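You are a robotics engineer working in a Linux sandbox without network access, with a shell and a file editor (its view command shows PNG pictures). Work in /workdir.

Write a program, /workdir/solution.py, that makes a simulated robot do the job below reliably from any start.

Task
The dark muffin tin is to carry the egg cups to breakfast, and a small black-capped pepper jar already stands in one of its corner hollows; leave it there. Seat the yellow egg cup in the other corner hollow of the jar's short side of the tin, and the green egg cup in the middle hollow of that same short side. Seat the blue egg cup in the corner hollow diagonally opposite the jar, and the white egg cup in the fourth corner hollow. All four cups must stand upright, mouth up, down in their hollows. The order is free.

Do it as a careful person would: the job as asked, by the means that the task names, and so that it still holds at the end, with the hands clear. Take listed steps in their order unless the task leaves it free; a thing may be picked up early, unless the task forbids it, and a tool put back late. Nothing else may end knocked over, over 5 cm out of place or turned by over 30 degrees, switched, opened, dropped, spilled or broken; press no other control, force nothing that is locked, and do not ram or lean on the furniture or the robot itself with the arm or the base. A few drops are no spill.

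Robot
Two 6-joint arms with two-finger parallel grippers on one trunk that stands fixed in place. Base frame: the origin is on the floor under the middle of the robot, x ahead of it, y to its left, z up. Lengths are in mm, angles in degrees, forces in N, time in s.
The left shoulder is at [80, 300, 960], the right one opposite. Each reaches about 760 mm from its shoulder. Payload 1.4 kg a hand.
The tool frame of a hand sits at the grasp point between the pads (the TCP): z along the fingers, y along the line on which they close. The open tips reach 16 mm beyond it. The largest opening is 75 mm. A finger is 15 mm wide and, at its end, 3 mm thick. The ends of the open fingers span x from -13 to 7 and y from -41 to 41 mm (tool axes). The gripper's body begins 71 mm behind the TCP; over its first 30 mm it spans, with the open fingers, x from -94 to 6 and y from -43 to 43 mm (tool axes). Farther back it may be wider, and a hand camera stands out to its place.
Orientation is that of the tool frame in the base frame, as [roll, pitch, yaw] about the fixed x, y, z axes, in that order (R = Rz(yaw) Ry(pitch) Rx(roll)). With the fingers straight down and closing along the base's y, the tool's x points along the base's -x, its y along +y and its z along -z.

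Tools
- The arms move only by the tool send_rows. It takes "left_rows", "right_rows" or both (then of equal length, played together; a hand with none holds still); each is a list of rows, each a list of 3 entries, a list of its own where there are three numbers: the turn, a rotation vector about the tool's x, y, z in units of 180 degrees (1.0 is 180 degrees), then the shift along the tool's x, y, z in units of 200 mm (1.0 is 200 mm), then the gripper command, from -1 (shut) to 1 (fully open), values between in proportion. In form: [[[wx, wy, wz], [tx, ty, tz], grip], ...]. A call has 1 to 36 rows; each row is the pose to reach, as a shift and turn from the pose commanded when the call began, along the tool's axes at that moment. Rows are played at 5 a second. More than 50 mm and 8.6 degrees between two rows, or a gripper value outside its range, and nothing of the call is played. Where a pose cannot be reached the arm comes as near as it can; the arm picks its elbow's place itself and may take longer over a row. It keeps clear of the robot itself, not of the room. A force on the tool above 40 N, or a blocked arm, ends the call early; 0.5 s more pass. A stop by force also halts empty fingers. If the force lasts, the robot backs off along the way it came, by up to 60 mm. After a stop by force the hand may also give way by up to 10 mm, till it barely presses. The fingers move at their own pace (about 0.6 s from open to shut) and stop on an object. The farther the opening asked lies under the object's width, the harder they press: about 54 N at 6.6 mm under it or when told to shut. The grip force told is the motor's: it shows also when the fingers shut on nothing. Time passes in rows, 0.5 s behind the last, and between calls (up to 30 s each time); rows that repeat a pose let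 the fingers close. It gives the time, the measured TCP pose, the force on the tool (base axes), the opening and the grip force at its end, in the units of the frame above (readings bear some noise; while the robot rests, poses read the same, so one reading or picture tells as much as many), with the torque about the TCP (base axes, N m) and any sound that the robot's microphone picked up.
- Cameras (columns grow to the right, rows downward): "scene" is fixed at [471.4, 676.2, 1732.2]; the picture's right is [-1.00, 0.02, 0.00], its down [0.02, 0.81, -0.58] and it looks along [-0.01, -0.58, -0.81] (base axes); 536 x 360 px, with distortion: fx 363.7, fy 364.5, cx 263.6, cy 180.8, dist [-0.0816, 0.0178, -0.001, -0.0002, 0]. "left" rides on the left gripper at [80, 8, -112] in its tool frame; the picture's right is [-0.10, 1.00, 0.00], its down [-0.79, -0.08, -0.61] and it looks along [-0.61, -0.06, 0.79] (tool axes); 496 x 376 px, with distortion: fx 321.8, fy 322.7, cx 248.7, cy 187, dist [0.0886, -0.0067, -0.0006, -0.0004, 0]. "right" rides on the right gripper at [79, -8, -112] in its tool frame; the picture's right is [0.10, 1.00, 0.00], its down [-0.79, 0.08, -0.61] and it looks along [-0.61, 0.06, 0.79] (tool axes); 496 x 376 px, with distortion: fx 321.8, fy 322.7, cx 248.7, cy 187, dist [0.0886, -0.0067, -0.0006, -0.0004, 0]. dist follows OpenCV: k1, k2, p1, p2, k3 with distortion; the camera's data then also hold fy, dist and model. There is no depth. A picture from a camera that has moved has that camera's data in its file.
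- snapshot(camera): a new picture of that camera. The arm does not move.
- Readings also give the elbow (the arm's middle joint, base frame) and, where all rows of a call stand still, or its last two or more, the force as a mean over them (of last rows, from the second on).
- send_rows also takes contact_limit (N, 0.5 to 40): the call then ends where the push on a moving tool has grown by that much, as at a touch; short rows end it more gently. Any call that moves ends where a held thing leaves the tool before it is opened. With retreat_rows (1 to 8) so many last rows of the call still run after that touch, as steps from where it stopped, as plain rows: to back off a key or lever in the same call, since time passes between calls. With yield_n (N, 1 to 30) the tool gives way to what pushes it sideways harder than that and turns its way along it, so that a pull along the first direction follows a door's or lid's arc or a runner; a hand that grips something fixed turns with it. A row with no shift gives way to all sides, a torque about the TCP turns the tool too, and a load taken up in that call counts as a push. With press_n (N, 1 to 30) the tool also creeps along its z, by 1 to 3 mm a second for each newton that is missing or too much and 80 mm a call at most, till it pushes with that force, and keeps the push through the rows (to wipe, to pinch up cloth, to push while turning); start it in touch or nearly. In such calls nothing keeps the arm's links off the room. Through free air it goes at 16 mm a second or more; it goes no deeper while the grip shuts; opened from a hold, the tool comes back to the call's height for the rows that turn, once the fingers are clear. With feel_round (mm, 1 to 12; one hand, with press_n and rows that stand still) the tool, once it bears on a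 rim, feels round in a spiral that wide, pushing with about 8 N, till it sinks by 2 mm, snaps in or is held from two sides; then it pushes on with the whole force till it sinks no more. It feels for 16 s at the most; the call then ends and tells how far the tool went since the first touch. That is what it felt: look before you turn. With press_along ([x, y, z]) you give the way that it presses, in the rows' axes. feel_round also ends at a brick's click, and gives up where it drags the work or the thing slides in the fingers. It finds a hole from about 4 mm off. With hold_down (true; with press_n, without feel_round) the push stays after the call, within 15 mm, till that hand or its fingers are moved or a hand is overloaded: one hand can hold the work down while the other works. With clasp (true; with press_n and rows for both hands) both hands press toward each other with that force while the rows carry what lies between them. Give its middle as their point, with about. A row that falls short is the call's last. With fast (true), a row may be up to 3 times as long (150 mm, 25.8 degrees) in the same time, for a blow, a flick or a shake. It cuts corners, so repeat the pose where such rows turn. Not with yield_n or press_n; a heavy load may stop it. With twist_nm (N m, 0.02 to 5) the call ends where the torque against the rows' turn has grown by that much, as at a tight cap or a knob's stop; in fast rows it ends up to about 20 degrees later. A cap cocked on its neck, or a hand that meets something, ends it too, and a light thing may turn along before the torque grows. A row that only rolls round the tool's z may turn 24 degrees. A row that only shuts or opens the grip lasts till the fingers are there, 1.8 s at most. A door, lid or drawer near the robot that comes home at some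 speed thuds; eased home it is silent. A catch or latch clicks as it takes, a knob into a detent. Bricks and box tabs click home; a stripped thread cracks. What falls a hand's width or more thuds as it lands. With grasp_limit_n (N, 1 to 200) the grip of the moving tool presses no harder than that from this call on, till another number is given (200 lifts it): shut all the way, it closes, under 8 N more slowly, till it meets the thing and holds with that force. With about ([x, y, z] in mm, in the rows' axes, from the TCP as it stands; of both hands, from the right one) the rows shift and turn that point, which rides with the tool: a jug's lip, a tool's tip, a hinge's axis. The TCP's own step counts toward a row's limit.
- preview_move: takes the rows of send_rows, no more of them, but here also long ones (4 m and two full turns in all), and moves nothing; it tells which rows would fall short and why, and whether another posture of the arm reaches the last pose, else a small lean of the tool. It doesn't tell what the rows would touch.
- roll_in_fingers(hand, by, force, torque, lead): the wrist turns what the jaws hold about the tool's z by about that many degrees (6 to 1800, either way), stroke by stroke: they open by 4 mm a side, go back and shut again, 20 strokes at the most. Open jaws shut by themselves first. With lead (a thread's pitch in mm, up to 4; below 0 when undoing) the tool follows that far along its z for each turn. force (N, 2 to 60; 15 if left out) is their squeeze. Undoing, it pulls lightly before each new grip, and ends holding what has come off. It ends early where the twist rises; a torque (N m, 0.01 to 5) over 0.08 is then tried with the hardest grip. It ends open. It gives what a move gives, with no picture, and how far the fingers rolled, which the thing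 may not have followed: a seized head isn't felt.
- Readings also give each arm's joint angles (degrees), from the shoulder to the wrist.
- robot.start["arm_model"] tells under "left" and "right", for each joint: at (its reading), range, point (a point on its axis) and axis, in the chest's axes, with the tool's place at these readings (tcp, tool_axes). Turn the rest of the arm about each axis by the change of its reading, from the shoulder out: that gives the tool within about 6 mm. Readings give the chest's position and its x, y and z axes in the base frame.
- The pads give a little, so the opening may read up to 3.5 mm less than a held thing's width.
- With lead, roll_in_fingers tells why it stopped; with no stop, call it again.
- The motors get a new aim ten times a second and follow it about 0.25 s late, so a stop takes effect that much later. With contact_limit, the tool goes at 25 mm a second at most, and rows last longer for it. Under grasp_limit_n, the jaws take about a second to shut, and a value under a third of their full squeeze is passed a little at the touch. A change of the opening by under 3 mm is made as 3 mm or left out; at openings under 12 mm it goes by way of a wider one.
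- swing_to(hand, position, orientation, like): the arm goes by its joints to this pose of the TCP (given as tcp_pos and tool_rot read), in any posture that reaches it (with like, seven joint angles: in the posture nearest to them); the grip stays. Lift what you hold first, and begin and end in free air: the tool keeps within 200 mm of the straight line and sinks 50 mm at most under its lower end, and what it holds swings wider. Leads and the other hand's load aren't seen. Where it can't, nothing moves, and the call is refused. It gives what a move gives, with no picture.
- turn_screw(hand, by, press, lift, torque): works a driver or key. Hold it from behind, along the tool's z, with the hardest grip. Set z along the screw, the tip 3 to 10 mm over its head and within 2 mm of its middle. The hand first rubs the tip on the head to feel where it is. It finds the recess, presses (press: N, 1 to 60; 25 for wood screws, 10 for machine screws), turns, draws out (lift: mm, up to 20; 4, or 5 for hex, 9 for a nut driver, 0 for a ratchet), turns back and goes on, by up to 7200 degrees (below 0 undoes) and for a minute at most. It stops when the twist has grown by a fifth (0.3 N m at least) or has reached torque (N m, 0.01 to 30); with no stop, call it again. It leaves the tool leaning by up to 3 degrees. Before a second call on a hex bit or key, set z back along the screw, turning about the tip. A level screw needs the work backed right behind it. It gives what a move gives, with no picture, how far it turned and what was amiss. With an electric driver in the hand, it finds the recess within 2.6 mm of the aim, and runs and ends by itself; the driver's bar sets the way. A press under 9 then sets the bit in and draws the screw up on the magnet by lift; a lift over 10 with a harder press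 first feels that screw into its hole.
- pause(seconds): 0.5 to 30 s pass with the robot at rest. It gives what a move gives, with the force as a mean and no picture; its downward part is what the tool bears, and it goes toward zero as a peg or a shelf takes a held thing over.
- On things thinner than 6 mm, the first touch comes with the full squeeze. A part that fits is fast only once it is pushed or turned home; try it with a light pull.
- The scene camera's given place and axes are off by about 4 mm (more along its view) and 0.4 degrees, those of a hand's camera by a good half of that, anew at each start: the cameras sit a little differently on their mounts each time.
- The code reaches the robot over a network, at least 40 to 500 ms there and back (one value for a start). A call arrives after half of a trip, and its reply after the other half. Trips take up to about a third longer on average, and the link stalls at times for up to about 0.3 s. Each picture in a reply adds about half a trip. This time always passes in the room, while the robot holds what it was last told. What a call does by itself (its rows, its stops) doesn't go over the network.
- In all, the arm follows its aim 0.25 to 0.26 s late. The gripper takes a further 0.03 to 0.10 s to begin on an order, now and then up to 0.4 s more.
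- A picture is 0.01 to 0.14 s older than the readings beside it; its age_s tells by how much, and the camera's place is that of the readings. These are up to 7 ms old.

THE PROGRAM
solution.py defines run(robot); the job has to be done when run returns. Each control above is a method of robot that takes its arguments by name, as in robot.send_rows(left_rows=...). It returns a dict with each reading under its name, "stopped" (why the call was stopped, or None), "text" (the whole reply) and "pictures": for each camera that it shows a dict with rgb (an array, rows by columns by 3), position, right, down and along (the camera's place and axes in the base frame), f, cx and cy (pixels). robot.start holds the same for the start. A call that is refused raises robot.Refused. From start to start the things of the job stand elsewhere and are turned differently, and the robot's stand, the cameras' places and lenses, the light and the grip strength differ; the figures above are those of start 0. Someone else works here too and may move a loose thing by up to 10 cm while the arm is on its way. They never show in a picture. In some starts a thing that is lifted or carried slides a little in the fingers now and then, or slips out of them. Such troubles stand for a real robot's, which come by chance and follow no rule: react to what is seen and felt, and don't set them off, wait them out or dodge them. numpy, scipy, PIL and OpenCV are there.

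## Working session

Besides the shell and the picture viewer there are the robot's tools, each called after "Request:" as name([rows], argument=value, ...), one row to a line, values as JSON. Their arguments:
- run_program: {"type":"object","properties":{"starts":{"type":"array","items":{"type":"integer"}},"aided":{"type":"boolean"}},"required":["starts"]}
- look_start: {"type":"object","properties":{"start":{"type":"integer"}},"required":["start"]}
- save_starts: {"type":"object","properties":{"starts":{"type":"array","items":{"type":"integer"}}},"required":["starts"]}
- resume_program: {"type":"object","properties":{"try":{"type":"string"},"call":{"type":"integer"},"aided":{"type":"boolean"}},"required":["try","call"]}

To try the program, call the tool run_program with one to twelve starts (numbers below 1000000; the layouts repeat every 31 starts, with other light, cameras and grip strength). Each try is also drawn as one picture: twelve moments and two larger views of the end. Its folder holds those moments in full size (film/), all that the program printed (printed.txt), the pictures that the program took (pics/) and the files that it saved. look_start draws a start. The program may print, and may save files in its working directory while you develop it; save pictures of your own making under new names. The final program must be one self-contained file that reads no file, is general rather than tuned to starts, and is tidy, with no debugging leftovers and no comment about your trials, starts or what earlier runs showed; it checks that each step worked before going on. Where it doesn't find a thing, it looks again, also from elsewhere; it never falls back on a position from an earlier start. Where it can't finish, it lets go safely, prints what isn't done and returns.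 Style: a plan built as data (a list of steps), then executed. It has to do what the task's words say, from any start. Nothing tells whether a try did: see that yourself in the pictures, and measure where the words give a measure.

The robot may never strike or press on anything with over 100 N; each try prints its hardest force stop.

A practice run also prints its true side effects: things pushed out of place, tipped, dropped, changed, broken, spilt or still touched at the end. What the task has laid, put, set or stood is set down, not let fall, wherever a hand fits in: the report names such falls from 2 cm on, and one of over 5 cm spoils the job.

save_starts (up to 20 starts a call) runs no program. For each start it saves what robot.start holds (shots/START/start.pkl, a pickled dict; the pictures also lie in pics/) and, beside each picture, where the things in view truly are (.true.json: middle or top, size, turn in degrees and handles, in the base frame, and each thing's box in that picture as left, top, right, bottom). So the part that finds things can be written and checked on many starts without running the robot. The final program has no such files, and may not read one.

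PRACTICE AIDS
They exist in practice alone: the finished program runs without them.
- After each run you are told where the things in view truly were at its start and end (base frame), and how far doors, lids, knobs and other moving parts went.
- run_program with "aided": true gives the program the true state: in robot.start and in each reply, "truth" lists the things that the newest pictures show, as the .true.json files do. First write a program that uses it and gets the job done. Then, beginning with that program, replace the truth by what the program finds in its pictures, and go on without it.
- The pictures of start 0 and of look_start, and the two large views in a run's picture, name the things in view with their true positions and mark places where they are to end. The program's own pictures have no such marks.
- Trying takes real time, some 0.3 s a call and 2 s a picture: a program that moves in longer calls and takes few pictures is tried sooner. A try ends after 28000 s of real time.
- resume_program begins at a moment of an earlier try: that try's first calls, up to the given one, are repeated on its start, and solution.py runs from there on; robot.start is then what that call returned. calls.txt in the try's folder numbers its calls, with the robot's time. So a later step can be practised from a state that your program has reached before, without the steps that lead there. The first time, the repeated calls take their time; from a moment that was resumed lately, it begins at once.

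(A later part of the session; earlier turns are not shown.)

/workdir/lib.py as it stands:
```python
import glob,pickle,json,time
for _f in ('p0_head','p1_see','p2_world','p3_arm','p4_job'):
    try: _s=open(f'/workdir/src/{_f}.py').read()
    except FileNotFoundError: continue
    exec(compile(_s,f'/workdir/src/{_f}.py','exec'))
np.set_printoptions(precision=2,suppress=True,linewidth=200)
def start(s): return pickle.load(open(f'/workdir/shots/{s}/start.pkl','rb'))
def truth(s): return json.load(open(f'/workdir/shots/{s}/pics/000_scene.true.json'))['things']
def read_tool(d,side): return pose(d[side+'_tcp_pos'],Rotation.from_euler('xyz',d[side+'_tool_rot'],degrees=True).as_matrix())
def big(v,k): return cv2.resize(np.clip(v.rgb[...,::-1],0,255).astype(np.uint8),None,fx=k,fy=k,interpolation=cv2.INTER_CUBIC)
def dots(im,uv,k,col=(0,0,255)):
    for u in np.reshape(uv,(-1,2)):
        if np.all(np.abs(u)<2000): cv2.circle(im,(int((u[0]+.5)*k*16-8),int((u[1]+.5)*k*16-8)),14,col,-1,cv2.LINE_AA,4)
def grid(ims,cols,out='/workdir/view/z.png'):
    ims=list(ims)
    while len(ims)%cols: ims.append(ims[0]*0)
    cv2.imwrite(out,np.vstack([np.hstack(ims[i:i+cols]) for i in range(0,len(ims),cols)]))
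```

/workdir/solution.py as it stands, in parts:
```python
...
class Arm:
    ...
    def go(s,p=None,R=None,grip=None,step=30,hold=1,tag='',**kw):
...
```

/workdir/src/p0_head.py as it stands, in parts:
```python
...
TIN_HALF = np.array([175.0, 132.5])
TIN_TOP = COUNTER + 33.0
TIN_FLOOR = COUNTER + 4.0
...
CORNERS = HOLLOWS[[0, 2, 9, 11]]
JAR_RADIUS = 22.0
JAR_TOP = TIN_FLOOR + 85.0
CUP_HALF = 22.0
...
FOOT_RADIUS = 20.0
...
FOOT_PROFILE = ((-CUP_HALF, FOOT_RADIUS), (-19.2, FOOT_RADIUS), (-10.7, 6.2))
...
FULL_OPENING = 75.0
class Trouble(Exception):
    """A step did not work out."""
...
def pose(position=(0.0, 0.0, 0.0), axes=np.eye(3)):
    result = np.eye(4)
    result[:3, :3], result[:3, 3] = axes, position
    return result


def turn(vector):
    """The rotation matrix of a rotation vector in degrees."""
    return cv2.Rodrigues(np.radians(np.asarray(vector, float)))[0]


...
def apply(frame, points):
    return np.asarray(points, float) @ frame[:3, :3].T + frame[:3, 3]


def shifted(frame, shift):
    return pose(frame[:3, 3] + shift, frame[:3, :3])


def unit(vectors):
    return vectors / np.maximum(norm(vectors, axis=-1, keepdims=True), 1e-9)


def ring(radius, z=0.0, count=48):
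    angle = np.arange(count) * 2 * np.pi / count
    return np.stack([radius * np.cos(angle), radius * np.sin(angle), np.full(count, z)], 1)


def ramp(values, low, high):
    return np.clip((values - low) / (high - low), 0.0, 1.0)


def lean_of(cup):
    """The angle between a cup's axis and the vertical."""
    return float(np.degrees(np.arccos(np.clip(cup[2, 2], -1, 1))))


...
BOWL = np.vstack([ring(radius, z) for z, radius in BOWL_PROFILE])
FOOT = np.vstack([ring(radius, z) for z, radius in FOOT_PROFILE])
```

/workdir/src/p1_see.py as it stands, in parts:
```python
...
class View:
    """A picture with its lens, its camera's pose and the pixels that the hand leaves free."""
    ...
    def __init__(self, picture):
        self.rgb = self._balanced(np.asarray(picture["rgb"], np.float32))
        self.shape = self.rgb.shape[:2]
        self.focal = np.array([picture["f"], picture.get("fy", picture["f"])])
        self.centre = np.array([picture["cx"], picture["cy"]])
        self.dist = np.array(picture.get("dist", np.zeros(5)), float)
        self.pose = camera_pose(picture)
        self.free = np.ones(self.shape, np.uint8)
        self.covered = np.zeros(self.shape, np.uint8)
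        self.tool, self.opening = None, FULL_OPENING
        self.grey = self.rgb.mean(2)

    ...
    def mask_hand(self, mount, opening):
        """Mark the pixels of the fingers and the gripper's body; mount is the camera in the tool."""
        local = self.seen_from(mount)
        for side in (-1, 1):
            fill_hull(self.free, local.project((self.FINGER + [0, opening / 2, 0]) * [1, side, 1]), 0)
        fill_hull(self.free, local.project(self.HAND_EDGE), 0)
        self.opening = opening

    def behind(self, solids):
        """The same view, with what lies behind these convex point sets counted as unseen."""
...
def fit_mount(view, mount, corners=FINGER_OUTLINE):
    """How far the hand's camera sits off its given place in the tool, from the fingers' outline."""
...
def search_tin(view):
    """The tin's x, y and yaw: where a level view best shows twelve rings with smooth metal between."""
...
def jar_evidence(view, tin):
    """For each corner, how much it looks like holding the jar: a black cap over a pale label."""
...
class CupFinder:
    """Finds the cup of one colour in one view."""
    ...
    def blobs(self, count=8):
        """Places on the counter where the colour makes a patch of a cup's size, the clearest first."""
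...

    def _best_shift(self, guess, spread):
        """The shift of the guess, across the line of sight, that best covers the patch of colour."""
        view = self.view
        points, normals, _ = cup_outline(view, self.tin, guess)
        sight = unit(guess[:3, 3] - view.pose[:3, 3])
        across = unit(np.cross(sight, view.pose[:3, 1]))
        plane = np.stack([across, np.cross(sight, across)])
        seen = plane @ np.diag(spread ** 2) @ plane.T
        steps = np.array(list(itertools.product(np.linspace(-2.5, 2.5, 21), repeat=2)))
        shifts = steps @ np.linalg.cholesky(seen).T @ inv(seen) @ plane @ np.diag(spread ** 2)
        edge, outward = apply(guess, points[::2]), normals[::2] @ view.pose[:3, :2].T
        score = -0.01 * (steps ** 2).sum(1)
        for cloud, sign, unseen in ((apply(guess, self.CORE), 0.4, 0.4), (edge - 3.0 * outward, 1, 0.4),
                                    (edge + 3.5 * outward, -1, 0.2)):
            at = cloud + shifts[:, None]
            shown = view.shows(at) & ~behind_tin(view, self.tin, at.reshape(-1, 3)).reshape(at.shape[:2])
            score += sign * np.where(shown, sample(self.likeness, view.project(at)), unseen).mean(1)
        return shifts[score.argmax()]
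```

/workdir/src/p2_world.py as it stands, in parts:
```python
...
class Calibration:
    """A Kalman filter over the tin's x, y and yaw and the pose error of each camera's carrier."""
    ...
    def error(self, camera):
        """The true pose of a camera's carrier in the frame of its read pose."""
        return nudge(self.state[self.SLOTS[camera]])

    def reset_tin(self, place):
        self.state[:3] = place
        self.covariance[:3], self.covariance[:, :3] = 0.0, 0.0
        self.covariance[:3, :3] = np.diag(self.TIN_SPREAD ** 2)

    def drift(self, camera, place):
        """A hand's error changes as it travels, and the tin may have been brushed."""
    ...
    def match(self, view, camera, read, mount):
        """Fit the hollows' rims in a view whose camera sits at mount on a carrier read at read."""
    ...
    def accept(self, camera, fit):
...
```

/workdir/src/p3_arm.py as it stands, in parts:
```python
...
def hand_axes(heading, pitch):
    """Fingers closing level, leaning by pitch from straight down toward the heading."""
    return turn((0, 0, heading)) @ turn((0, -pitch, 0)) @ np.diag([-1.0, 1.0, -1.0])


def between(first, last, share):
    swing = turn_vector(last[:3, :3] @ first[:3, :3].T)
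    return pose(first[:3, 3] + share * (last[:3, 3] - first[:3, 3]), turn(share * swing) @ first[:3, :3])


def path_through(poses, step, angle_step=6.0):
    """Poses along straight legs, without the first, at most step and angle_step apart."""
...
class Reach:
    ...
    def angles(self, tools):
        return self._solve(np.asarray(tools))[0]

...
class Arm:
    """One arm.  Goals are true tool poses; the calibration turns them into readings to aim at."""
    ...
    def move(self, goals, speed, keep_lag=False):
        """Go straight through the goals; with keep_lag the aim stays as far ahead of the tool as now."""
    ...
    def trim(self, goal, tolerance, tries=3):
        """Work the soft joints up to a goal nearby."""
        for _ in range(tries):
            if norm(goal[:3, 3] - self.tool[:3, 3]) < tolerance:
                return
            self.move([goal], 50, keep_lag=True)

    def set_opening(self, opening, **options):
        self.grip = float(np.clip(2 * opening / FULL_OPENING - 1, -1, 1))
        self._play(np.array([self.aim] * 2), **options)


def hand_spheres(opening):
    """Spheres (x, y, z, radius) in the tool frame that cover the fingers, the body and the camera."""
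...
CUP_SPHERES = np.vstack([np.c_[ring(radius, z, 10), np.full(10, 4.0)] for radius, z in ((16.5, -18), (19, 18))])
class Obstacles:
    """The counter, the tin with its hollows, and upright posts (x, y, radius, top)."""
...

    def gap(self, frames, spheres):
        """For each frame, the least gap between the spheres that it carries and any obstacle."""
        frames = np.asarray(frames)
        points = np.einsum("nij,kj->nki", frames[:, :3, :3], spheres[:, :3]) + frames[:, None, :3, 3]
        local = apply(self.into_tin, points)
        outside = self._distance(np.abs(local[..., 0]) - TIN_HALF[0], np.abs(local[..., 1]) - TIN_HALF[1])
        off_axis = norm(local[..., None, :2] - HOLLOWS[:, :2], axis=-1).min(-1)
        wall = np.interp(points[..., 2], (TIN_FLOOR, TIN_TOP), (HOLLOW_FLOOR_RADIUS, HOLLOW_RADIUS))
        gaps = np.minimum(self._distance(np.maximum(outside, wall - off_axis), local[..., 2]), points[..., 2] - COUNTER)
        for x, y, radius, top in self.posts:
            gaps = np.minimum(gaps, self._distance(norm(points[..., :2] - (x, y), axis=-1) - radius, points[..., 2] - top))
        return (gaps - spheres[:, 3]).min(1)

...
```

View /workdir/view/z.png

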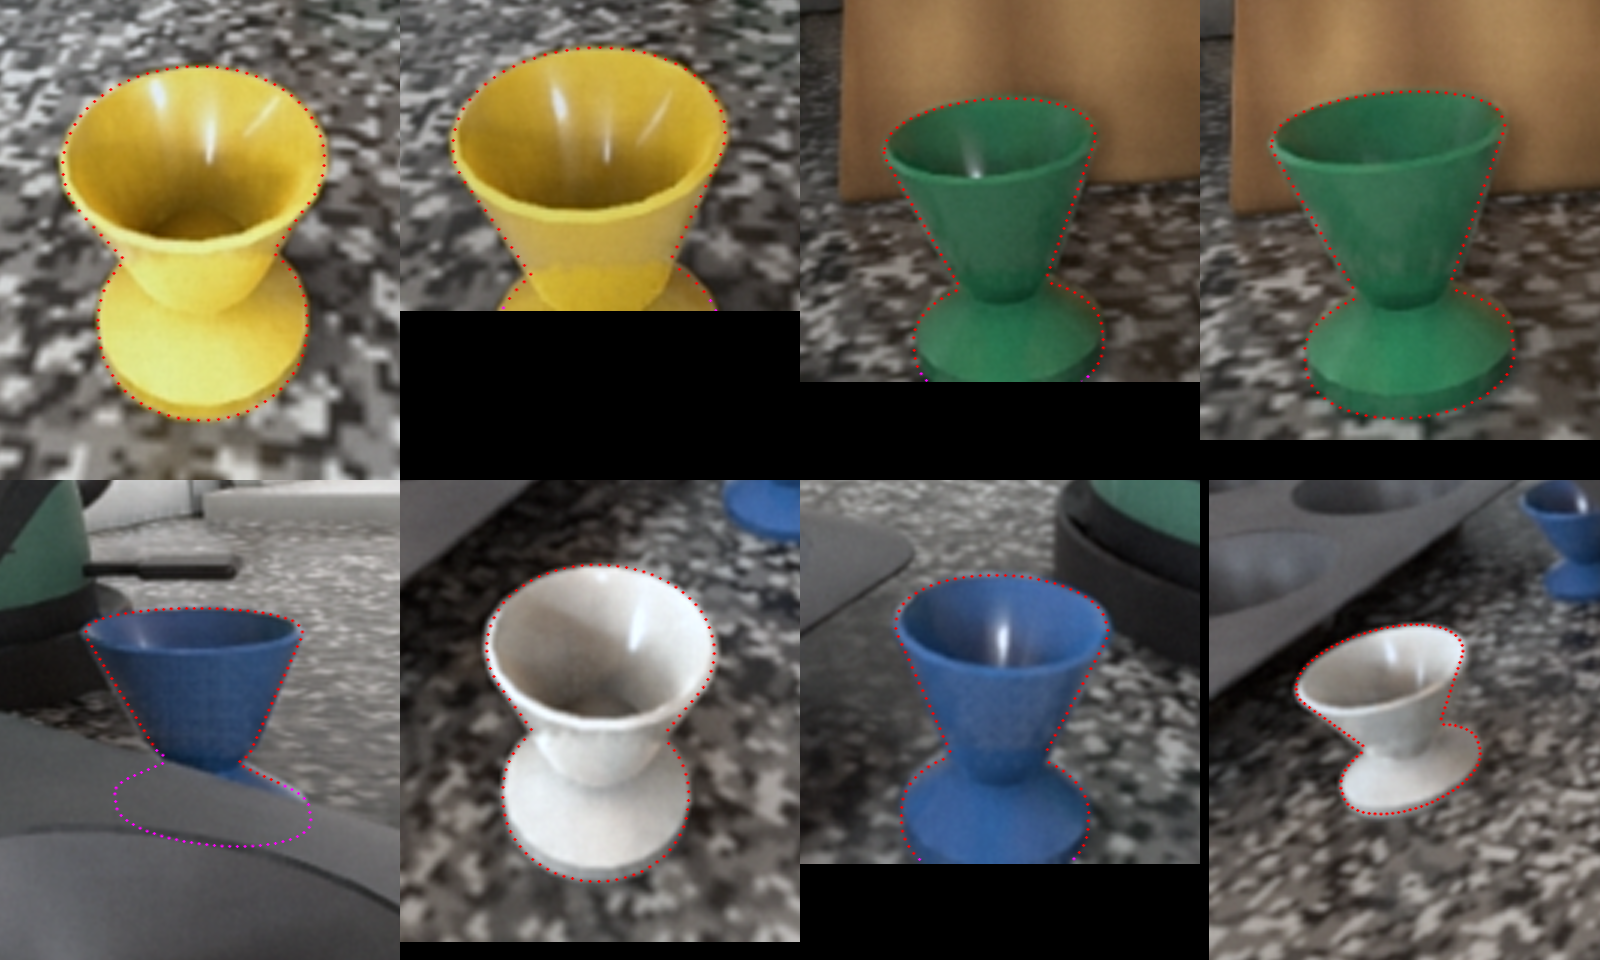

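```bash
cd /workdir && python3 - <<'E'
import re
s=open('src/p3_arm.py').read()
s=s.replace('''    def gap(self, frames, spheres):
        """For each frame, the least gap between the spheres that it carries and any obstacle."""''','''    def gaps(self, frames, spheres):
        """For each frame and each sphere that it carries, the gap to the nearest obstacle."""''')
s=s.replace("return (gaps - spheres[:, 3]).min(1)","return gaps - spheres[:, 3]")
open('src/p3_arm.py','w').write(s)
E
cat > src/p4_room.py <<'E'


# ---------------------------------------------------------------- looking

# Each cup's hollow, as factors on the jar's place along and across the tin.
SEATS = {"yellow": (1, -1), "green": (1, 0), "white": (-1, 1), "blue": (-1, -1)}
GOOD_SCORE = 0.55
GOOD_SUPPORT = 0.55


class Room:
    """The arms, and what the cameras have shown of the tin, the jar and the cups."""

    def __init__(self, robot):
        self.robot = robot
        self.calibration = Calibration()
        self.arms = [Arm(robot, side, self.calibration) for side in ("left", "right")]
        self.jar_votes = np.zeros(len(CORNERS))
        self.cups = {}

    @property
    def tin(self):
        return self.calibration.tin

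    @property
    def jar(self):
        return apply(self.tin, CORNERS[self.jar_votes.argmax()])[:2]

    def seat(self, colour):
        """Where the middle of a cup is when it stands in its hollow."""
        hollow = CORNERS[self.jar_votes.argmax()] * [*SEATS[colour], 0]
        return apply(self.tin, hollow + [0, 0, TIN_FLOOR + CUP_HALF - TIN_TOP])

    def is_seated(self, colour):
        if colour not in self.cups:
            return False
        miss = self.cups[colour][:3, 3] - self.seat(colour)
        return norm(miss[:2]) < 12 and abs(miss[2]) < 5 and lean_of(self.cups[colour]) < 12

    def obstacles(self, without=None):
        posts = [(*self.jar, JAR_RADIUS, JAR_TOP)]
        for colour, cup in self.cups.items():
            if colour != without:
                points = apply(cup, CUP)
                posts.append((*cup[:2, 3], norm(points[:, :2] - cup[:2, 3], axis=1).max(), points[:, 2].max()))
        return Obstacles(self.tin, posts)

    def solids(self, without=None):
        """Point sets of the things that may hide others."""
        jar = np.vstack([ring(JAR_RADIUS + 2, z, 16) for z in (TIN_TOP, JAR_TOP)]) + [*self.jar, 0]
        cups = [apply(cup, CUP) for colour, cup in self.cups.items() if colour != without]
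        return cups + [jar] * bool(self.jar_votes.any())

    def _picture(self, camera):
        return View(self.robot.snapshot(camera=camera)["pictures"][camera])

    def _calibrate(self, view, camera, read, mount, solids):
        """Correct a view by the tin's rims; tells what share of them was where expected."""
        self.calibration.drift(camera, read[:3, 3])
        view.pose = read @ self.calibration.error(camera) @ mount
        fit = self.calibration.match(view.behind(solids), camera, read, mount)
        if fit and fit.support > GOOD_SUPPORT:
            self.calibration.accept(camera, fit)
            view.pose = read @ self.calibration.error(camera) @ mount
        view.rims = fit

    def look_over(self, search=False):
        """A corrected view of the scene camera."""
        view = self._picture("scene")
        if search:
            self.calibration.reset_tin(search_tin(view))
        self._calibrate(view, "scene", view.pose, np.eye(4), self.solids())
        return view

    def look(self, arm):
        """A corrected view of a hand's camera."""
        view = self._picture(arm.side)
        arm.read = view.pose @ inv(arm.given_mount)
        view.mask_hand(arm.mount, arm.opening)
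        view.tool = arm.tool
        load = [apply(arm.tool @ arm.held, CUP)] if arm.load else []
        self._calibrate(view, arm.side, arm.read, arm.mount, self.solids() + load)
        view.tool = arm.tool
        return view

    def sight(self, colour, view):
        """Note where a view shows a cup: near its last place if there, else anywhere."""
        finder = CupFinder(view, self.tin, colour)
        guesses = [self.cups[colour]] if colour in self.cups else []
        for places in (lambda: guesses, lambda: [pose(place) for place in finder.blobs()]):
            sightings = [seen for seen in map(finder.standing, places()) if seen and seen.in_view > 0.35]
            best = max(sightings, key=self._credit, default=None)
            if best and self._credit(best) > GOOD_SCORE:
                self.cups[colour] = best.pose
                return True
        return False

    def _credit(self, sighting):
        """A sighting counts for less the farther it is from the tin."""
        beyond = np.abs(apply(inv(self.tin), sighting.pose[:3, 3])[:2]) - TIN_HALF
        return sighting.score - 0.45 * ramp(norm(np.maximum(beyond, 0)), 150, 300)
E
cat > src/p5_job.py <<'E'


# ---------------------------------------------------------------- choosing poses

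RIM_IN_HAND = np.array([-4.0, 0.0, -1.0])
APPROACH_OPENING = 62.0
RELEASE_OPENING = 56.0
HOLDING_OPENINGS = (34.0, 49.0)
GRIP_FORCE = 25.0
APPROACH = ((55.0, 45.0), (12.0, 22.0), (0.0, 0.0))
CARRY_HEIGHT = TIN_TOP + 10.0 + CUP_HALF
LOOK_HEIGHT = 1040.0
FAST, SLOW, GENTLE = 180.0, 80.0, 35.0


def facing(tool):
    """The level direction, square to the closing line, in which a hand looks."""
    return unit(np.cross(tool[:3, 1], [0, 0, 1]))


def backed(tool, back, up):
    return shifted(tool, np.array([0, 0, up]) - back * facing(tool))


def held_at(pitch):
    """The pose in the tool of a cup whose rim is gripped with the fingers leaning by pitch."""
    axes = hand_axes(0, pitch).T
    return pose(RIM_IN_HAND - axes[:, 2] * (CUP_HALF - 1), axes)


def holding(place, held, heading, tilt=0.0):
    """The tool pose that holds a cup at a place, facing the heading; tilt leans the hand further."""
    tool = inv(held)
    x, y, _ = facing(tool)
    axes = turn((0, 0, heading)) @ turn((0, -tilt, 0)) @ turn((0, 0, -np.degrees(np.arctan2(y, x))))
    return pose(place + [0, 0, FOOT_RADIUS * np.sin(np.radians(abs(tilt)))], axes) @ tool


def crowding(gaps):
    return (np.maximum(14.0 - gaps, 0) ** 2).sum(-1) / 100 + 5 * np.maximum(1.0 - gaps.min(-1), 0)


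def cost_of(arm, poses, obstacles, opening):
    """How awkward a run of poses is: near the arm's limits, near obstacles, or with a twisted wrist."""
    aims = np.array(poses) @ inv(arm.calibration.error(arm.side))
    slack = arm.reach.slack(aims).min()
    if slack < 4:
        return np.inf
    gaps = obstacles.gaps(poses, hand_spheres(opening)).min(0)
    twist = np.abs(arm.reach.angles(aims[-1:])[0, 3:]).sum()
    return crowding(gaps) + max(22 - slack, 0) ** 2 / 60 + twist / 40


def raised(tool, rise):
    return shifted(tool, [0, 0, rise])


def best_placing(arm, held, place, obstacles, tilts=(0.0,)):
    """The cost, heading and tilt of the best way to set a held cup down at a place."""
    def cost(heading, tilt):
        tool = holding(place, held, heading, tilt)
        poses = [raised(tool, CARRY_HEIGHT - place[2]), *(backed(tool, *offset) for offset in APPROACH)]
        return cost_of(arm, poses, obstacles, RELEASE_OPENING) + tilt ** 2 / 20

    headings = arm.reach.heading(place) + np.arange(-30, 31, 10)
    return min((cost(*option), *option) for option in itertools.product(headings, tilts))


@dataclass
class Grip:
    """Which arm takes a cup, and the tool's pose in the cup's frame."""
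    arm: Arm
    tool: np.ndarray


def choose_grip(room, colour):
    cup, seat, obstacles = room.cups[colour], room.seat(colour), room.obstacles(without=colour)
    best = (np.inf, None)
    for arm, pitch in itertools.product(room.arms, np.arange(18.0, 58.0, 3.0)):
        held = held_at(pitch)
        placing = best_placing(arm, held, seat, obstacles)[0] + pitch / 15
        if placing >= best[0]:
            continue
        for heading in arm.reach.heading(cup[:3, 3]) + np.arange(-30, 31, 10):
            tool = holding(cup[:3, 3], held, heading)
            poses = [raised(tool, CARRY_HEIGHT - cup[2, 3]), *(backed(tool, *offset) for offset in APPROACH)]
            cost = placing + cost_of(arm, poses, obstacles, APPROACH_OPENING)
            if cost < best[0]:
                best = (cost, Grip(arm, inv(cup) @ tool))
    if best[1] is None:
        raise Trouble(f"no hand can take the {colour} cup to its hollow")
    return best[1]


def viewpoint(arm, place, distance=150.0, height=LOOK_HEIGHT):
    """A pose from which the hand's camera looks down at a place."""
    heading = arm.reach.heading(place)
    radius = np.clip(norm(place[:2] - arm.reach.base) - distance, 230, 500)
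    position = np.r_[arm.reach.base, height] + turn((0, 0, heading))[:, 0] * radius
    tools = [pose(position, hand_axes(heading, pitch)) for pitch in np.arange(18.0, 60.0, 3.0)]
    return tools[np.argmax(arm.reach.slack(tools) > 15)]


# ---------------------------------------------------------------- moving about

def best_route(arm, routes, obstacles, spheres):
    """Of several routes from the tool, the one with the most room for its length."""
    best = (np.inf, None)
    for route in routes:
        path = path_through([arm.tool, *route], 10.0)
        slack = arm.reach.slack(path @ inv(arm.calibration.error(arm.side)))
        gaps = obstacles.gaps(path, spheres)
        least = gaps.min(1)
        if slack.min() < min(6, slack[0], slack[-1]) or least.min() < min(2, least[0], least[-1]):
            continue
        cost = crowding(gaps).sum() + 0.05 * len(path) + 0.1 * len(route)
        if cost < best[0]:
            best = (cost, route)
    if best[1] is None:
        raise Trouble(f"the {arm.side} hand has no free way")
    return best[1]


def travel(room, arm, goal):
    """Take an empty hand to a pose, up and round what stands in the way."""
    def ways_out(tool):
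        return [[]] + [[backed(tool, *offset)] for offset in ((0, 25), (60, 50), (130, 65), (200, 80))]

    routes = [out + back + [goal] for out in ways_out(arm.tool) for back in ways_out(goal)]
    arm.move(best_route(arm, routes, room.obstacles(), hand_spheres(arm.opening)), FAST)


def carry(room, arm, goal):
    """Take a held cup to a pose, low and round what stands in the way."""
    middle = between(arm.tool, goal, 0.5)
    steps = np.arange(-120, 121, 30)
    routes = [[goal]] + [[shifted(middle, [x, y, z]), goal] for x in steps for y in steps for z in (0, 15)]
    load = np.c_[apply(arm.held, CUP_SPHERES[:, :3]), CUP_SPHERES[:, 3]]
    spheres = np.vstack([hand_spheres(arm.opening), load])
    arm.move(best_route(arm, routes, room.obstacles(), spheres), SLOW, keep_lag=True)


def resting_pose(arm):
    outward = np.sign(arm.reach.base[1]) * 25.0
    return viewpoint(arm, np.r_[arm.reach.base, 0] + turn((0, 0, outward))[:, 0], height=1030.0)


def park(room, arm):
    if norm(arm.tool[:3, 3] - resting_pose(arm)[:3, 3]) > 30:
        travel(room, arm, resting_pose(arm))


def look_at(room, arm, place):
    """Bring one hand over a place, the other out of its way, and look."""
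    for other in room.arms:
        if other is not arm:
            park(room, other)
    travel(room, arm, viewpoint(arm, place))
    return room.look(arm)


def nearest_arm(room, place):
    return min(room.arms, key=lambda arm: norm(arm.reach.base - place[:2]))


# ---------------------------------------------------------------- handling a cup

def approach(room, colour):
    """Bring open fingers round a cup's rim, looking at it on the way."""
    grip = choose_grip(room, colour)
    for _ in range(3):
        arm = grip.arm
        if not room.sight(colour, look_at(room, arm, room.cups[colour][:3, 3])):
            del room.cups[colour]
            raise Trouble(f"the {colour} cup is not where it was")
        grip = choose_grip(room, colour)
        if grip.arm is arm:
            break
    arm = grip.arm
    arm.set_opening(APPROACH_OPENING)
    for offset in APPROACH:
        expected = room.cups[colour]
        goal = backed(expected @ grip.tool, *offset)
        if offset == APPROACH[0]:
            travel(room, arm, goal)
        else:
            arm.move([goal], SLOW, keep_lag=True)
        arm.trim(goal, 2.0 if offset == APPROACH[-1] else 4.0)
        if not room.sight(colour, room.look(arm)):
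            raise Trouble(f"the {colour} cup is out of sight")
        if norm(room.cups[colour][:3, 3] - expected[:3, 3]) > 12:
            raise Trouble(f"the {colour} cup has moved")
    arm.trim(room.cups[colour] @ grip.tool, 2.0)
    return arm


def check_load(room, arm):
    """Make sure that the hand still has its cup, and measure how it sits there."""
    if not HOLDING_OPENINGS[0] < arm.opening < HOLDING_OPENINGS[1]:
        raise Trouble(f"the {arm.load} cup is not in the fingers")
    view = room.look(arm)
    seen = CupFinder(view, room.tin, arm.load).fit(arm.tool @ arm.held, (4, 4, 4), 8)
    if not seen or seen.score < 0.45:
        raise Trouble(f"the {arm.load} cup is not seen in the fingers")
    arm.held = inv(arm.tool) @ seen.pose
    return view


def pick_up(room, colour):
    arm = approach(room, colour)
    cup = room.cups.pop(colour)
    arm.load, arm.held = colour, inv(arm.tool) @ cup
    arm.set_opening(0.0, grasp_limit_n=GRIP_FORCE)
    check_load(room, arm)
    lifted = raised(arm.tool, CARRY_HEIGHT - cup[2, 3])
    arm.move([lifted], SLOW, keep_lag=True)
    arm.trim(lifted, 4.0)
    check_load(room, arm)
    return arm


def set_down(room, arm):
    """Carry the held cup over its hollow, lower it to the floor and let go."""
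    colour = arm.load
    _, heading, tilt = best_placing(arm, arm.held, room.seat(colour), room.obstacles(), np.arange(-12, 13, 3))

    def over_seat(rise):
        return raised(holding(room.seat(colour), arm.held, heading, tilt), rise)

    hover = CARRY_HEIGHT - room.seat(colour)[2]
    carry(room, arm, over_seat(hover))
    for rise, lower in ((hover, 13.0), (13.0, -2.0)):
        check_load(room, arm)
        arm.trim(over_seat(rise), 2.5)
        arm.move([over_seat(lower)], GENTLE, keep_lag=True)
    check_load(room, arm)
    arm.trim(over_seat(-2.0), 2.5, tries=2)
    room.cups[colour] = arm.tool @ arm.held
    arm.set_opening(RELEASE_OPENING)
    arm.load = None
    arm.move([backed(arm.tool, *offset) for offset in APPROACH[-2::-1]], SLOW)


def confirm_seat(room, colour, view):
    seen = CupFinder(view, room.tin, colour).fit(pose(room.seat(colour)), (5, 5, 4), 6)
    if seen and seen.score > GOOD_SCORE:
        room.cups[colour] = seen.pose
        return room.is_seated(colour)
    return False


# ---------------------------------------------------------------- the steps

def raise_hands(room):
    for arm in room.arms:
        fit = fit_mount(View(room.robot.start["pictures"][arm.side]), arm.given_mount)
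        if fit and fit.support > GOOD_SUPPORT:
            arm.mount = shifted(arm.given_mount, fit.values)
        rest = resting_pose(arm)
        arm.move([raised(arm.tool, max(JAR_TOP - arm.tool[2, 3], 0.0)), rest], FAST)
        if norm(arm.tool[:3, 3] - rest[:3, 3]) > 25:
            raise Trouble(f"the {arm.side} hand did not rise")


def find_things(room):
    view = room.look_over(search=True)
    if not view.rims or view.rims.support < GOOD_SUPPORT:
        raise Trouble("the tin is not found")
    room.jar_votes += jar_evidence(view, room.tin)
    for colour in SEATS:
        room.sight(colour, view)


def seat_cup(room, colour):
    if room.is_seated(colour):
        return
    arm = next((arm for arm in room.arms if arm.load == colour), None)
    if arm is None:
        if colour not in room.cups and not room.sight(colour, room.look_over()):
            raise Trouble(f"the {colour} cup is not found")
        arm = pick_up(room, colour)
    set_down(room, arm)
    if not confirm_seat(room, colour, room.look(arm)):
        raise Trouble(f"the {colour} cup is not seen in its hollow")


def withdraw(room):
    for arm in room.arms:
        park(room, arm)


def recover(room):
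    for arm in room.arms:
        if arm.load:
            arm.load = None
            arm.set_opening(APPROACH_OPENING)
        if arm.tool[2, 3] < 975:
            arm.move([backed(arm.tool, *offset) for offset in APPROACH[-2::-1]], SLOW)
            room.look(arm)


def run(robot):
    room = Room(robot)
    plan = [("raise the hands", raise_hands, ()), ("find the things", find_things, ())]
    plan += [(f"seat the {colour} cup", seat_cup, (colour,)) for colour in SEATS]
    plan += [("withdraw", withdraw, ())]
    for words, action, arguments in plan:
        for _ in range(3):
            try:
                action(room, *arguments)
                break
            except Trouble as trouble:
                print(f"{words}: {trouble}")
                recover(room)
E
python3 - <<'E'
s=open('/workdir/src/p0_head.py').read()
s=s.replace("FOOT = np.vstack([ring(radius, z) for z, radius in FOOT_PROFILE])\n","FOOT = np.vstack([ring(radius, z) for z, radius in FOOT_PROFILE])\nCUP = np.vstack([BOWL, FOOT])\n")
open('/workdir/src/p0_head.py','w').write(s)
s=open('/workdir/src/p1_see.py').read()
s=s.replace("self.tool, self.opening = None, FULL_OPENING","self.tool, self.opening, self.rims = None, FULL_OPENING, None")
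s=s.replace('''    def _best_shift(self, guess, spread):''','''    def standing(self, guess):
        """Fit an upright cup that stands about where the guess does."""
        seen = self.fit(pose(guess[:3, 3]), (10, 10, 3), 0.5)
        return seen and self.fit(pose(seen.pose[:3, 3]), (5, 5, 2), 0.5)

    def _best_shift(self, guess, spread):''')
open('/workdir/src/p1_see.py','w').write(s)
s=open('/workdir/lib.py').read()
s=s.replace("'p4_job'","'p4_room','p5_job'")
open('/workdir/lib.py','w').write(s)
E
cat > src/dev_footer.py <<'E'


# ---- development only
import pickle, time, traceback, sys
np.set_printoptions(precision=1, suppress=True, linewidth=220)
_LOG = []; _OUT = []; _ST = {"n": 0, "truth": None, "t": 0}
_print = print
def dbg(*a): _OUT.append(f"[{_ST['n']} t{_ST['t']:.0f}] " + " ".join(str(x) for x in a))
def print(*a):
    dbg("PRINT", *a); _print(f"[{_ST['n']}]", *a)
class _Rec:
    def __init__(s, r): s._r = r; s.start = r.start; s.Refused = r.Refused
    def __getattr__(s, name):
        f = getattr(s._r, name)
        def call(**kw):
            _ST["n"] += 1
            out = f(**kw); _LOG.append((name, kw, out)); _ST["t"] = out.get("time_s", _ST["t"])
            if out.get("truth"): _ST["truth"] = out["truth"]
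            if out.get("stopped") or "sound" in out.get("text", "").lower() or "hear" in out.get("text", "").lower(): dbg("TEXT", out.get("text", "")[:700])
            return out
        return call
def _wrap(owner, name, after):
    f = owner[name] if isinstance(owner, dict) else getattr(owner, name)
    def g(*a, **k):
        r = f(*a, **k); after(r, *a, **k); return r
    if isinstance(owner, dict): owner[name] = g
    else: setattr(owner, name, g)
def _pitch(t): return round(float(np.degrees(np.arccos(-t[2, 2]))), 1)
def _true(p):
    t = _ST["truth"]; t = t["things"] if isinstance(t, dict) else t
    c = [x for x in t or [] if x["name"] == "egg cup" and "centre" in x]
    if not c: return ""
    x = min(c, key=lambda x: norm(np.array(x["centre"]) - p)); return f"true {x['centre']} tilt {x.get('tilt')} err {p - x['centre']}"
_wrap(Arm, "_play", lambda r, a, aims, **k: dbg("play", a.side[0], len(aims), "tool", a.tool[:3, 3], "p", _pitch(a.tool), "lag", a.aim[:3, 3] - a.read[:3, 3], "w", a.opening, "F", _LOG[-1][2][a.side + "_ft_force"], _LOG[-1][2][a.side + "_finger_force"]))
_wrap(Room, "_calibrate", lambda r, s, v, cam, *a: dbg("look", cam, f"sup {v.rims.support:.2f} n {v.rims.count}" if v.rims else "norims", "tin", s.calibration.state[:3], "err", s.calibration.state[Calibration.SLOTS[cam]]))
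_wrap(CupFinder, "fit", lambda r, s, *a, **k: dbg("  fit", r.pose[:3, 3], f"lean {lean_of(r.pose):.1f} score {r.score:.2f} view {r.in_view:.2f}", _true(r.pose[:3, 3])) if r and r.score > 0.4 else None)
_wrap(globals(), "choose_grip", lambda g, room, c: dbg("GRIP", c, g.arm.side, _pitch(room.cups[c] @ g.tool), "twist", g.arm.reach.angles([room.cups[c] @ g.tool])[0]))
_wrap(globals(), "check_load", lambda v, room, a: dbg("  held rim", apply(a.held, [0, 0, 21]), "axis", np.degrees(np.arctan2(-a.held[0, 2], -a.held[2, 2])).round(1), np.degrees(np.arcsin(a.held[1, 2])).round(1), "off seat", (a.tool @ a.held)[:3, 3] - room.seat(a.load)))
_run = run
def run(robot):
    t0 = time.process_time()
    try: _run(_Rec(robot))
    except Exception: dbg(traceback.format_exc()); _print(traceback.format_exc()[-900:])
    finally:
        dbg("cpu", time.process_time() - t0)
        open("debug.txt", "w").write("\n".join(_OUT) + "\n")
        if not getattr(robot, "replay", False): pickle.dump((robot.start, _LOG), open("log.pkl", "wb"))
E
cat > build.sh <<'E'
#!/bin/bash
cd /workdir
cat src/p[0-9]_*.py > solution.py
[ "$1" = final ] || cat src/dev_footer.py >> solution.py
[ -n "$2" ] && cat "$2" >> solution.py
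python3 -c "import ast;ast.parse(open('solution.py').read())" && wc -l solution.py
E
chmod +x build.sh; ./build.sh
cat > t_plan.py <<'E'
from lib import *
names=['white','green','yellow','blue']
def pit(t): return round(float(np.degrees(np.arccos(-t[2,2]))))
for s in range(31):
    d=start(s); T=truth(s)
    class R: start=d; Refused=Exception
    room=Room(R); jar=[x['centre'] for x in T if x['name']=='pepper jar'][0]
    room.calibration.reset_tin([jar[0]-83,jar[1]-120,90]); room.jar_votes[norm(apply(room.tin,CORNERS)[:,:2]-jar[:2],axis=1).argmin()]=1
    room.cups={n:pose(x['centre']) for n,x in zip(names,[x for x in T if x['name']=='egg cup'])}
    o=f'{s:2d}'; t0=time.time()
    for c in SEATS:
        try: g=choose_grip(room,c)
        except Trouble as e: o+=f' {c} FAIL'; continue
        a=g.arm; tool=room.cups[c]@g.tool; ob=room.obstacles(without=c); held=inv(g.tool)
        P=[backed(tool,*x) for x in APPROACH]+[raised(tool,43)]
        cost,h,_=best_placing(a,held,room.seat(c),ob); pl=holding(room.seat(c),held,h); Q=[backed(pl,*x) for x in APPROACH]+[raised(pl,39)]
        o+=f' | {c[0]} {a.side[0]} p{pit(tool)} r{a.reach.angles([tool])[0,4]:3.0f}/{a.reach.angles([pl])[0,4]:3.0f} g{ob.gaps(P,hand_spheres(62)).min():3.0f}/{ob.gaps(Q,hand_spheres(56))[:,22:].min():3.0f} s{a.reach.slack(P).min():3.0f}/{a.reach.slack(Q).min():3.0f}'
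        room.cups[c]=pose(room.seat(c))
    print(o,f'{time.time()-t0:.1f}s')
print([ (resting_pose(a)[:3,3],pit(resting_pose(a))) for a in room.arms])
E
python3 t_plan.py
```

```text
1246 solution.py
 0 | y l p18 r -0/ -0 g 25/ 81 s 20/ 71 | g l p51 r -0/-26 g  2/  2 s 14/116 | w l p48 r -0/ -0 g 18/  4 s 70/ 11 | b r p51 r  0/  0 g 12/ 30 s 28/ 94 0.5s
 1 | y l p18 r  0/  0 g 23/ 81 s 70/ 87 | g l p39 r-28/  0 g  2/ 25 s 25/109 | w r p39 r  0/  0 g 26/ 25 s128/ 25 | b r p30 r  0/  0 g 23/ 70 s 23/113 0.5s
 2 | y l p18 r-20/  0 g 11/ 81 s 57/ 49 | g l p30 r  0/  0 g 25/ 47 s 25/ 37 | w r p33 r  0/  0 g 24/ 39 s161/ 24 | b r p36 r  0/  0 g 23/ 65 s 29/168 0.5s
 3 | y l p21 r -0/ -0 g 14/ 79 s 55/ 25 | g l p42 r -0/ -0 g 26/ 19 s 27/ 50 | w r p42 r -0/ -0 g 13/ 18 s150/ 19 | b r p48 r -0/ -0 g 17/ 37 s 28/181 0.5s
 4 | y l p21 r -0/ -0 g 24/ 79 s 84/ 25 | g l p36 r -0/ -0 g 13/ 33 s 30/ 24 | w r p42 r  0/  0 g 26/ 18 s151/ 19 | b r p36 r  0/  0 g  8/ 65 s 19/131 0.5s
 5 | y l p21 r -0/ -0 g 25/ 79 s 39/ 25 | g l p42 r -0/ -0 g 26/ 19 s 31/ 50 | w r p42 r -0/ -0 g 19/ 18 s106/ 19 | b r p39 r -0/ -0 g 10/ 58 s 20/144 0.5s
 6 | y l p21 r  0/  0 g 25/ 79 s 28/ 45 | g l p42 r  0/  0 g 22/ 18 s 28/ 68 | w r p45 r  0/  0 g 27/ 11 s128/ 22 | b r p45 r  0/  0 g 25/ 44 s 22/157 0.5s
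 7 | y l p18 r-20/  0 g  9/ 81 s 67/ 33 | g l p42 r  0/  0 g 26/ 18 s 28/ 67 | w r p45 r -0/ -0 g 10/ 11 s162/ 22 | b r p39 r -0/ -0 g 26/ 58 s 23/131 0.5s
 8 | y l p18 r-20/ -0 g 10/ 81 s 94/ 70 | g l p27 r -0/ -0 g 25/ 48 s 29/ 44 | w r p36 r  0/  0 g  8/ 32 s159/ 26 | b r p24 r  0/  0 g  9/ 78 s 25/107 0.6s
 9 | y l p18 r  0/  0 g 10/ 81 s 99/ 33 | g l p33 r  0/  0 g 26/ 39 s 50/ 29 | w r p45 r -0/ -0 g 10/ 11 s165/ 22 | b r p42 r -0/ -0 g 26/ 51 s 31/144 0.5s
10 | y l p21 r  0/  0 g 25/ 79 s 29/ 45 | g l p42 r  0/  0 g 20/ 18 s 30/ 67 | w r p45 r -0/ -0 g 13/ 11 s158/ 22 | b r p33 r -0/ -0 g  7/ 72 s 22/106 0.5s
11 | y l p18 r -0/ -0 g 18/ 81 s100/ 70 | g l p21 r -0/ -0 g 13/ 50 s 51/ 19 | w r p36 r  0/  0 g 12/ 32 s174/ 26 | b r p36 r  0/  0 g 12/ 65 s 30/155 0.5s
12 | y l p21 r -0/ -0 g 18/ 79 s 56/ 25 | g l p36 r -0/ -0 g  9/ 33 s 32/ 24 | w r p42 r -0/ -0 g 11/ 18 s177/ 19 | b r p45 r -0/ -0 g 11/ 44 s 23/169 0.5s
13 | y l p21 r -0/ -0 g 25/ 79 s 27/ 45 | g l p36 r -0/ -0 g 12/ 32 s 23/ 42 | w r p45 r -0/ -0 g 27/ 11 s154/ 22 | b r p36 r -0/ -0 g 13/ 65 s 24/119 0.5s
14 | y l p18 r-20/  0 g  9/ 81 s 75/ 50 | g l p42 r  0/  0 g 26/ 18 s 28/ 82 | w r p48 r  0/  0 g 16/  4 s143/ 21 | b r p39 r  0/  0 g 26/ 58 s 23/115 0.5s
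15 | y l p21 r  0/  0 g 25/ 79 s 78/ 25 | g l p48 r  0/ -8 g  9/ 16 s 28/ 72 | w r p42 r  0/  0 g 21/ 18 s173/ 19 | b r p24 r  0/  0 g 18/ 78 s 19/ 82 0.5s
16 | y l p21 r -0/ -0 g 15/ 79 s 92/ 25 | g l p45 r -0/ -0 g 27/ 12 s 23/ 62 | w r p42 r -0/ -0 g 19/ 18 s178/ 19 | b r p45 r -0/ -0 g 24/ 44 s 21/169 0.5s
17 | y l p21 r  0/  0 g 25/ 79 s 24/ 45 | g l p39 r  0/  0 g 17/ 25 s 20/ 55 | w r p45 r 29/  0 g  9/ 11 s174/ 22 | b r p48 r  0/  0 g 11/ 37 s 24/169 0.5s
18 | y l p18 r -0/ -0 g 25/ 81 s103/ 87 | g l p33 r -0/ -0 g 26/ 37 s 21/ 84 | w r p39 r 10/ -0 g  9/ 25 s161/ 25 | b r p30 r -0/ -0 g 11/ 70 s 27/113 0.5s
19 | y l p18 r-10/  0 g  8/ 81 s 93/ 33 | g l p33 r  0/  0 g 11/ 39 s 93/ 29 | w r p45 r  0/  0 g 10/ 11 s165/ 22 | b r p36 r  0/  0 g 11/ 65 s 19/119 0.5s
20 | y l p18 r -0/ -0 g 25/ 81 s 37/ 49 | g l p30 r -0/ -0 g 25/ 40 s 24/ 31 | w r p48 r  0/  0 g 27/  4 s169/ 21 | b r p30 r  0/  0 g 25/ 72 s 30/ 77 0.4s
21 | y l p18 r -0/ -0 g 16/ 81 s 65/ 48 | g l p39 r -0/ -0 g 21/ 27 s 19/ 75 | w r p33 r  0/  0 g 26/ 39 s164/ 24 | b r p27 r  0/  0 g 21/ 76 s 27/132 0.5s
22 | y l p18 r  0/  0 g 12/ 81 s 93/ 33 | g l p39 r  0/  0 g 19/ 25 s 29/ 54 | w r p45 r  0/  0 g 27/ 11 s159/ 21 | b r p33 r  0/  0 g 12/ 72 s 23/106 0.5s
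23 | y l p24 r  0/  0 g 24/ 78 s 30/ 57 | g l p45 r-26/  0 g  7/ 11 s 18/ 80 | w r p45 r  0/  0 g 27/ 11 s157/ 22 | b r p45 r  0/  0 g 22/ 44 s 22/157 0.5s
24 | y l p21 r -0/ -0 g 11/ 79 s 75/ 25 | g l p36 r -0/ -0 g 26/ 33 s 39/ 24 | w r p42 r  0/  0 g 26/ 18 s 91/ 19 | b r p45 r  0/  0 g 27/ 44 s 19/169 0.5s
25 | y l p18 r  0/  0 g 25/ 81 s 33/ 49 | g l p33 r  0/  0 g 26/ 36 s 31/ 43 | w r p51 r  0/ 16 g 21/ 17 s173/ 23 | b r p39 r  9/  0 g  7/ 58 s 24/115 0.5s
26 | y l p18 r -0/ -0 g 25/ 81 s 32/ 33 | g l p33 r -0/ -0 g 22/ 39 s 21/ 29 | w r p45 r  0/  0 g 21/ 11 s163/ 22 | b r p27 r  0/  0 g 25/ 76 s 30/ 82 0.5s
27 | y l p18 r  0/  0 g 25/ 81 s 24/ 33 | g l p36 r  0/  0 g 24/ 32 s 29/ 42 | w r p45 r  0/  0 g 18/ 11 s163/ 22 | b r p45 r  0/  0 g 13/ 44 s 31/157 0.5s
28 | y l p18 r -0/ -0 g 25/ 81 s 35/ 33 | g l p33 r -0/ -0 g 21/ 39 s 33/ 29 | w r p45 r  0/  0 g 26/ 11 s171/ 22 | b r p48 r  0/  0 g 14/ 37 s 25/169 0.5s
29 | y l p18 r  0/  0 g 14/ 81 s 40/ 33 | g l p42 r  0/  0 g 26/ 18 s 27/ 68 | w r p45 r -0/ -0 g 27/ 11 s142/ 22 | b r p33 r -0/ -0 g 26/ 72 s 27/107 0.5s
30 | y l p18 r  0/  0 g 25/ 81 s103/ 87 | g l p33 r  0/  0 g 26/ 37 s 29/ 84 | w r p39 r  0/  0 g 26/ 25 s177/ 24 | b r p18 r  0/  0 g  9/ 81 s 39/ 66 0.5s
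[(array([ 268.55,  397.1 , 1030.  ]), 18), (array([ 268.55, -397.3 , 1030.  ]), 18)]
```

Request:
run_program(starts=[2], aided=true)

```text
start 2: the program ran to its end; ended at 144 s after 127 calls; force stops 0; side effects: none; picture: runs/005_start2/film.png
truly, at the start (base frame, mm): egg cup middle [403.0, -306.0, 917.0], turned -15.0 degrees; muffin tin top [593.0, -190.0, 899.0], turned -90.0 degrees; egg cup middle [572.0, 169.0, 917.0], turned -39.0 degrees; muffin tin top [510.0, 50.0, 899.0], turned -90.0 degrees; egg cup middle [464.0, 147.0, 917.0], turned -2.0 degrees; muffin tin top [427.0, 50.0, 899.0], turned -90.0 degrees; egg cup middle [613.0, -305.0, 917.0], turned -54.0 degrees; muffin tin top [427.0, -190.0, 899.0], turned -90.0 degrees; thermometer button middle [416.0, -532.0, 917.0], slid to -0.0 (shut 0.0, open 5.0); probe thermometer middle [452.0, -631.0, 904.0], turned -160.0 degrees; top cutlery drawer middle [545.0, 125.0, 796.0], slid to 0.0 (shut 0.0, open 410.0); top utensil drawer middle [545.0, -455.0, 796.0], slid to 0.0 (shut 0.0, open 410.0); pepper jar middle [593.0, 50.0, 941.0], turned -90.0 degrees; kettle switch middle [653.0, -388.0, 933.0], turned to 0.0 degrees (shut 0.0, open 14.0); muffin tin middle [510.0, -70.0, 911.0], turned -90.0 degrees
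truly, at the end (base frame, mm): egg cup middle [592.0, -189.0, 921.0], turned -2.0 degrees; muffin tin top [594.0, -189.0, 899.0], turned -90.0 degrees; egg cup middle [507.0, 51.0, 921.0], turned -54.0 degrees; muffin tin top [509.0, 51.0, 899.0], turned -90.0 degrees; egg cup middle [425.0, 50.0, 921.0], turned 5.0 degrees; muffin tin top [426.0, 50.0, 899.0], turned -90.0 degrees; egg cup middle [429.0, -189.0, 921.0], turned -43.0 degrees; muffin tin top [428.0, -190.0, 899.0], turned -90.0 degrees; probe thermometer middle [452.0, -631.0, 904.0], turned -160.0 degrees; top utensil drawer middle [545.0, -455.0, 796.0], slid to 0.0 (shut 0.0, open 410.0); kettle switch middle [653.0, -388.0, 933.0], turned to 0.0 degrees (shut 0.0, open 14.0); muffin tin middle [510.0, -69.0, 911.0], turned -90.0 degrees; top cutlery drawer middle [545.0, 125.0, 796.0], slid to 0.0 (shut 0.0, open 410.0)
truly, parts that move: thermometer button slides from 0 (shut) to 5 (open) mm: -0 at the start, -0 to -0 on the way, -0 at the end; top cutlery drawer slides from 0 (shut) to 410 (open) mm: 0 at the start, 0 to 0 on the way, 0 at the end; top utensil drawer slides from 0 (shut) to 410 (open) mm: 0 at the start, 0 to 0 on the way, 0 at the end; kettle switch turns from 0 (shut) to 14 (open) degrees: 0 at the start, 0 to 0 on the way, 0 at the end; middle cutlery drawer slides from 0 (shut) to 410 (open) mm: 0 at the start, 0 to 0 on the way, 0 at the end; kettle lid turns from 0 (shut) to 82 (open) degrees: -0 at the start, -0 to -0 on the way, -0 at the end
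[36] seat the green cup: the green cup has moved
[88] seat the white cup: the white cup is not seen in the fingers
[92] seat the white cup: the white cup is not found
[93] seat the white cup: the white cup is not found
```

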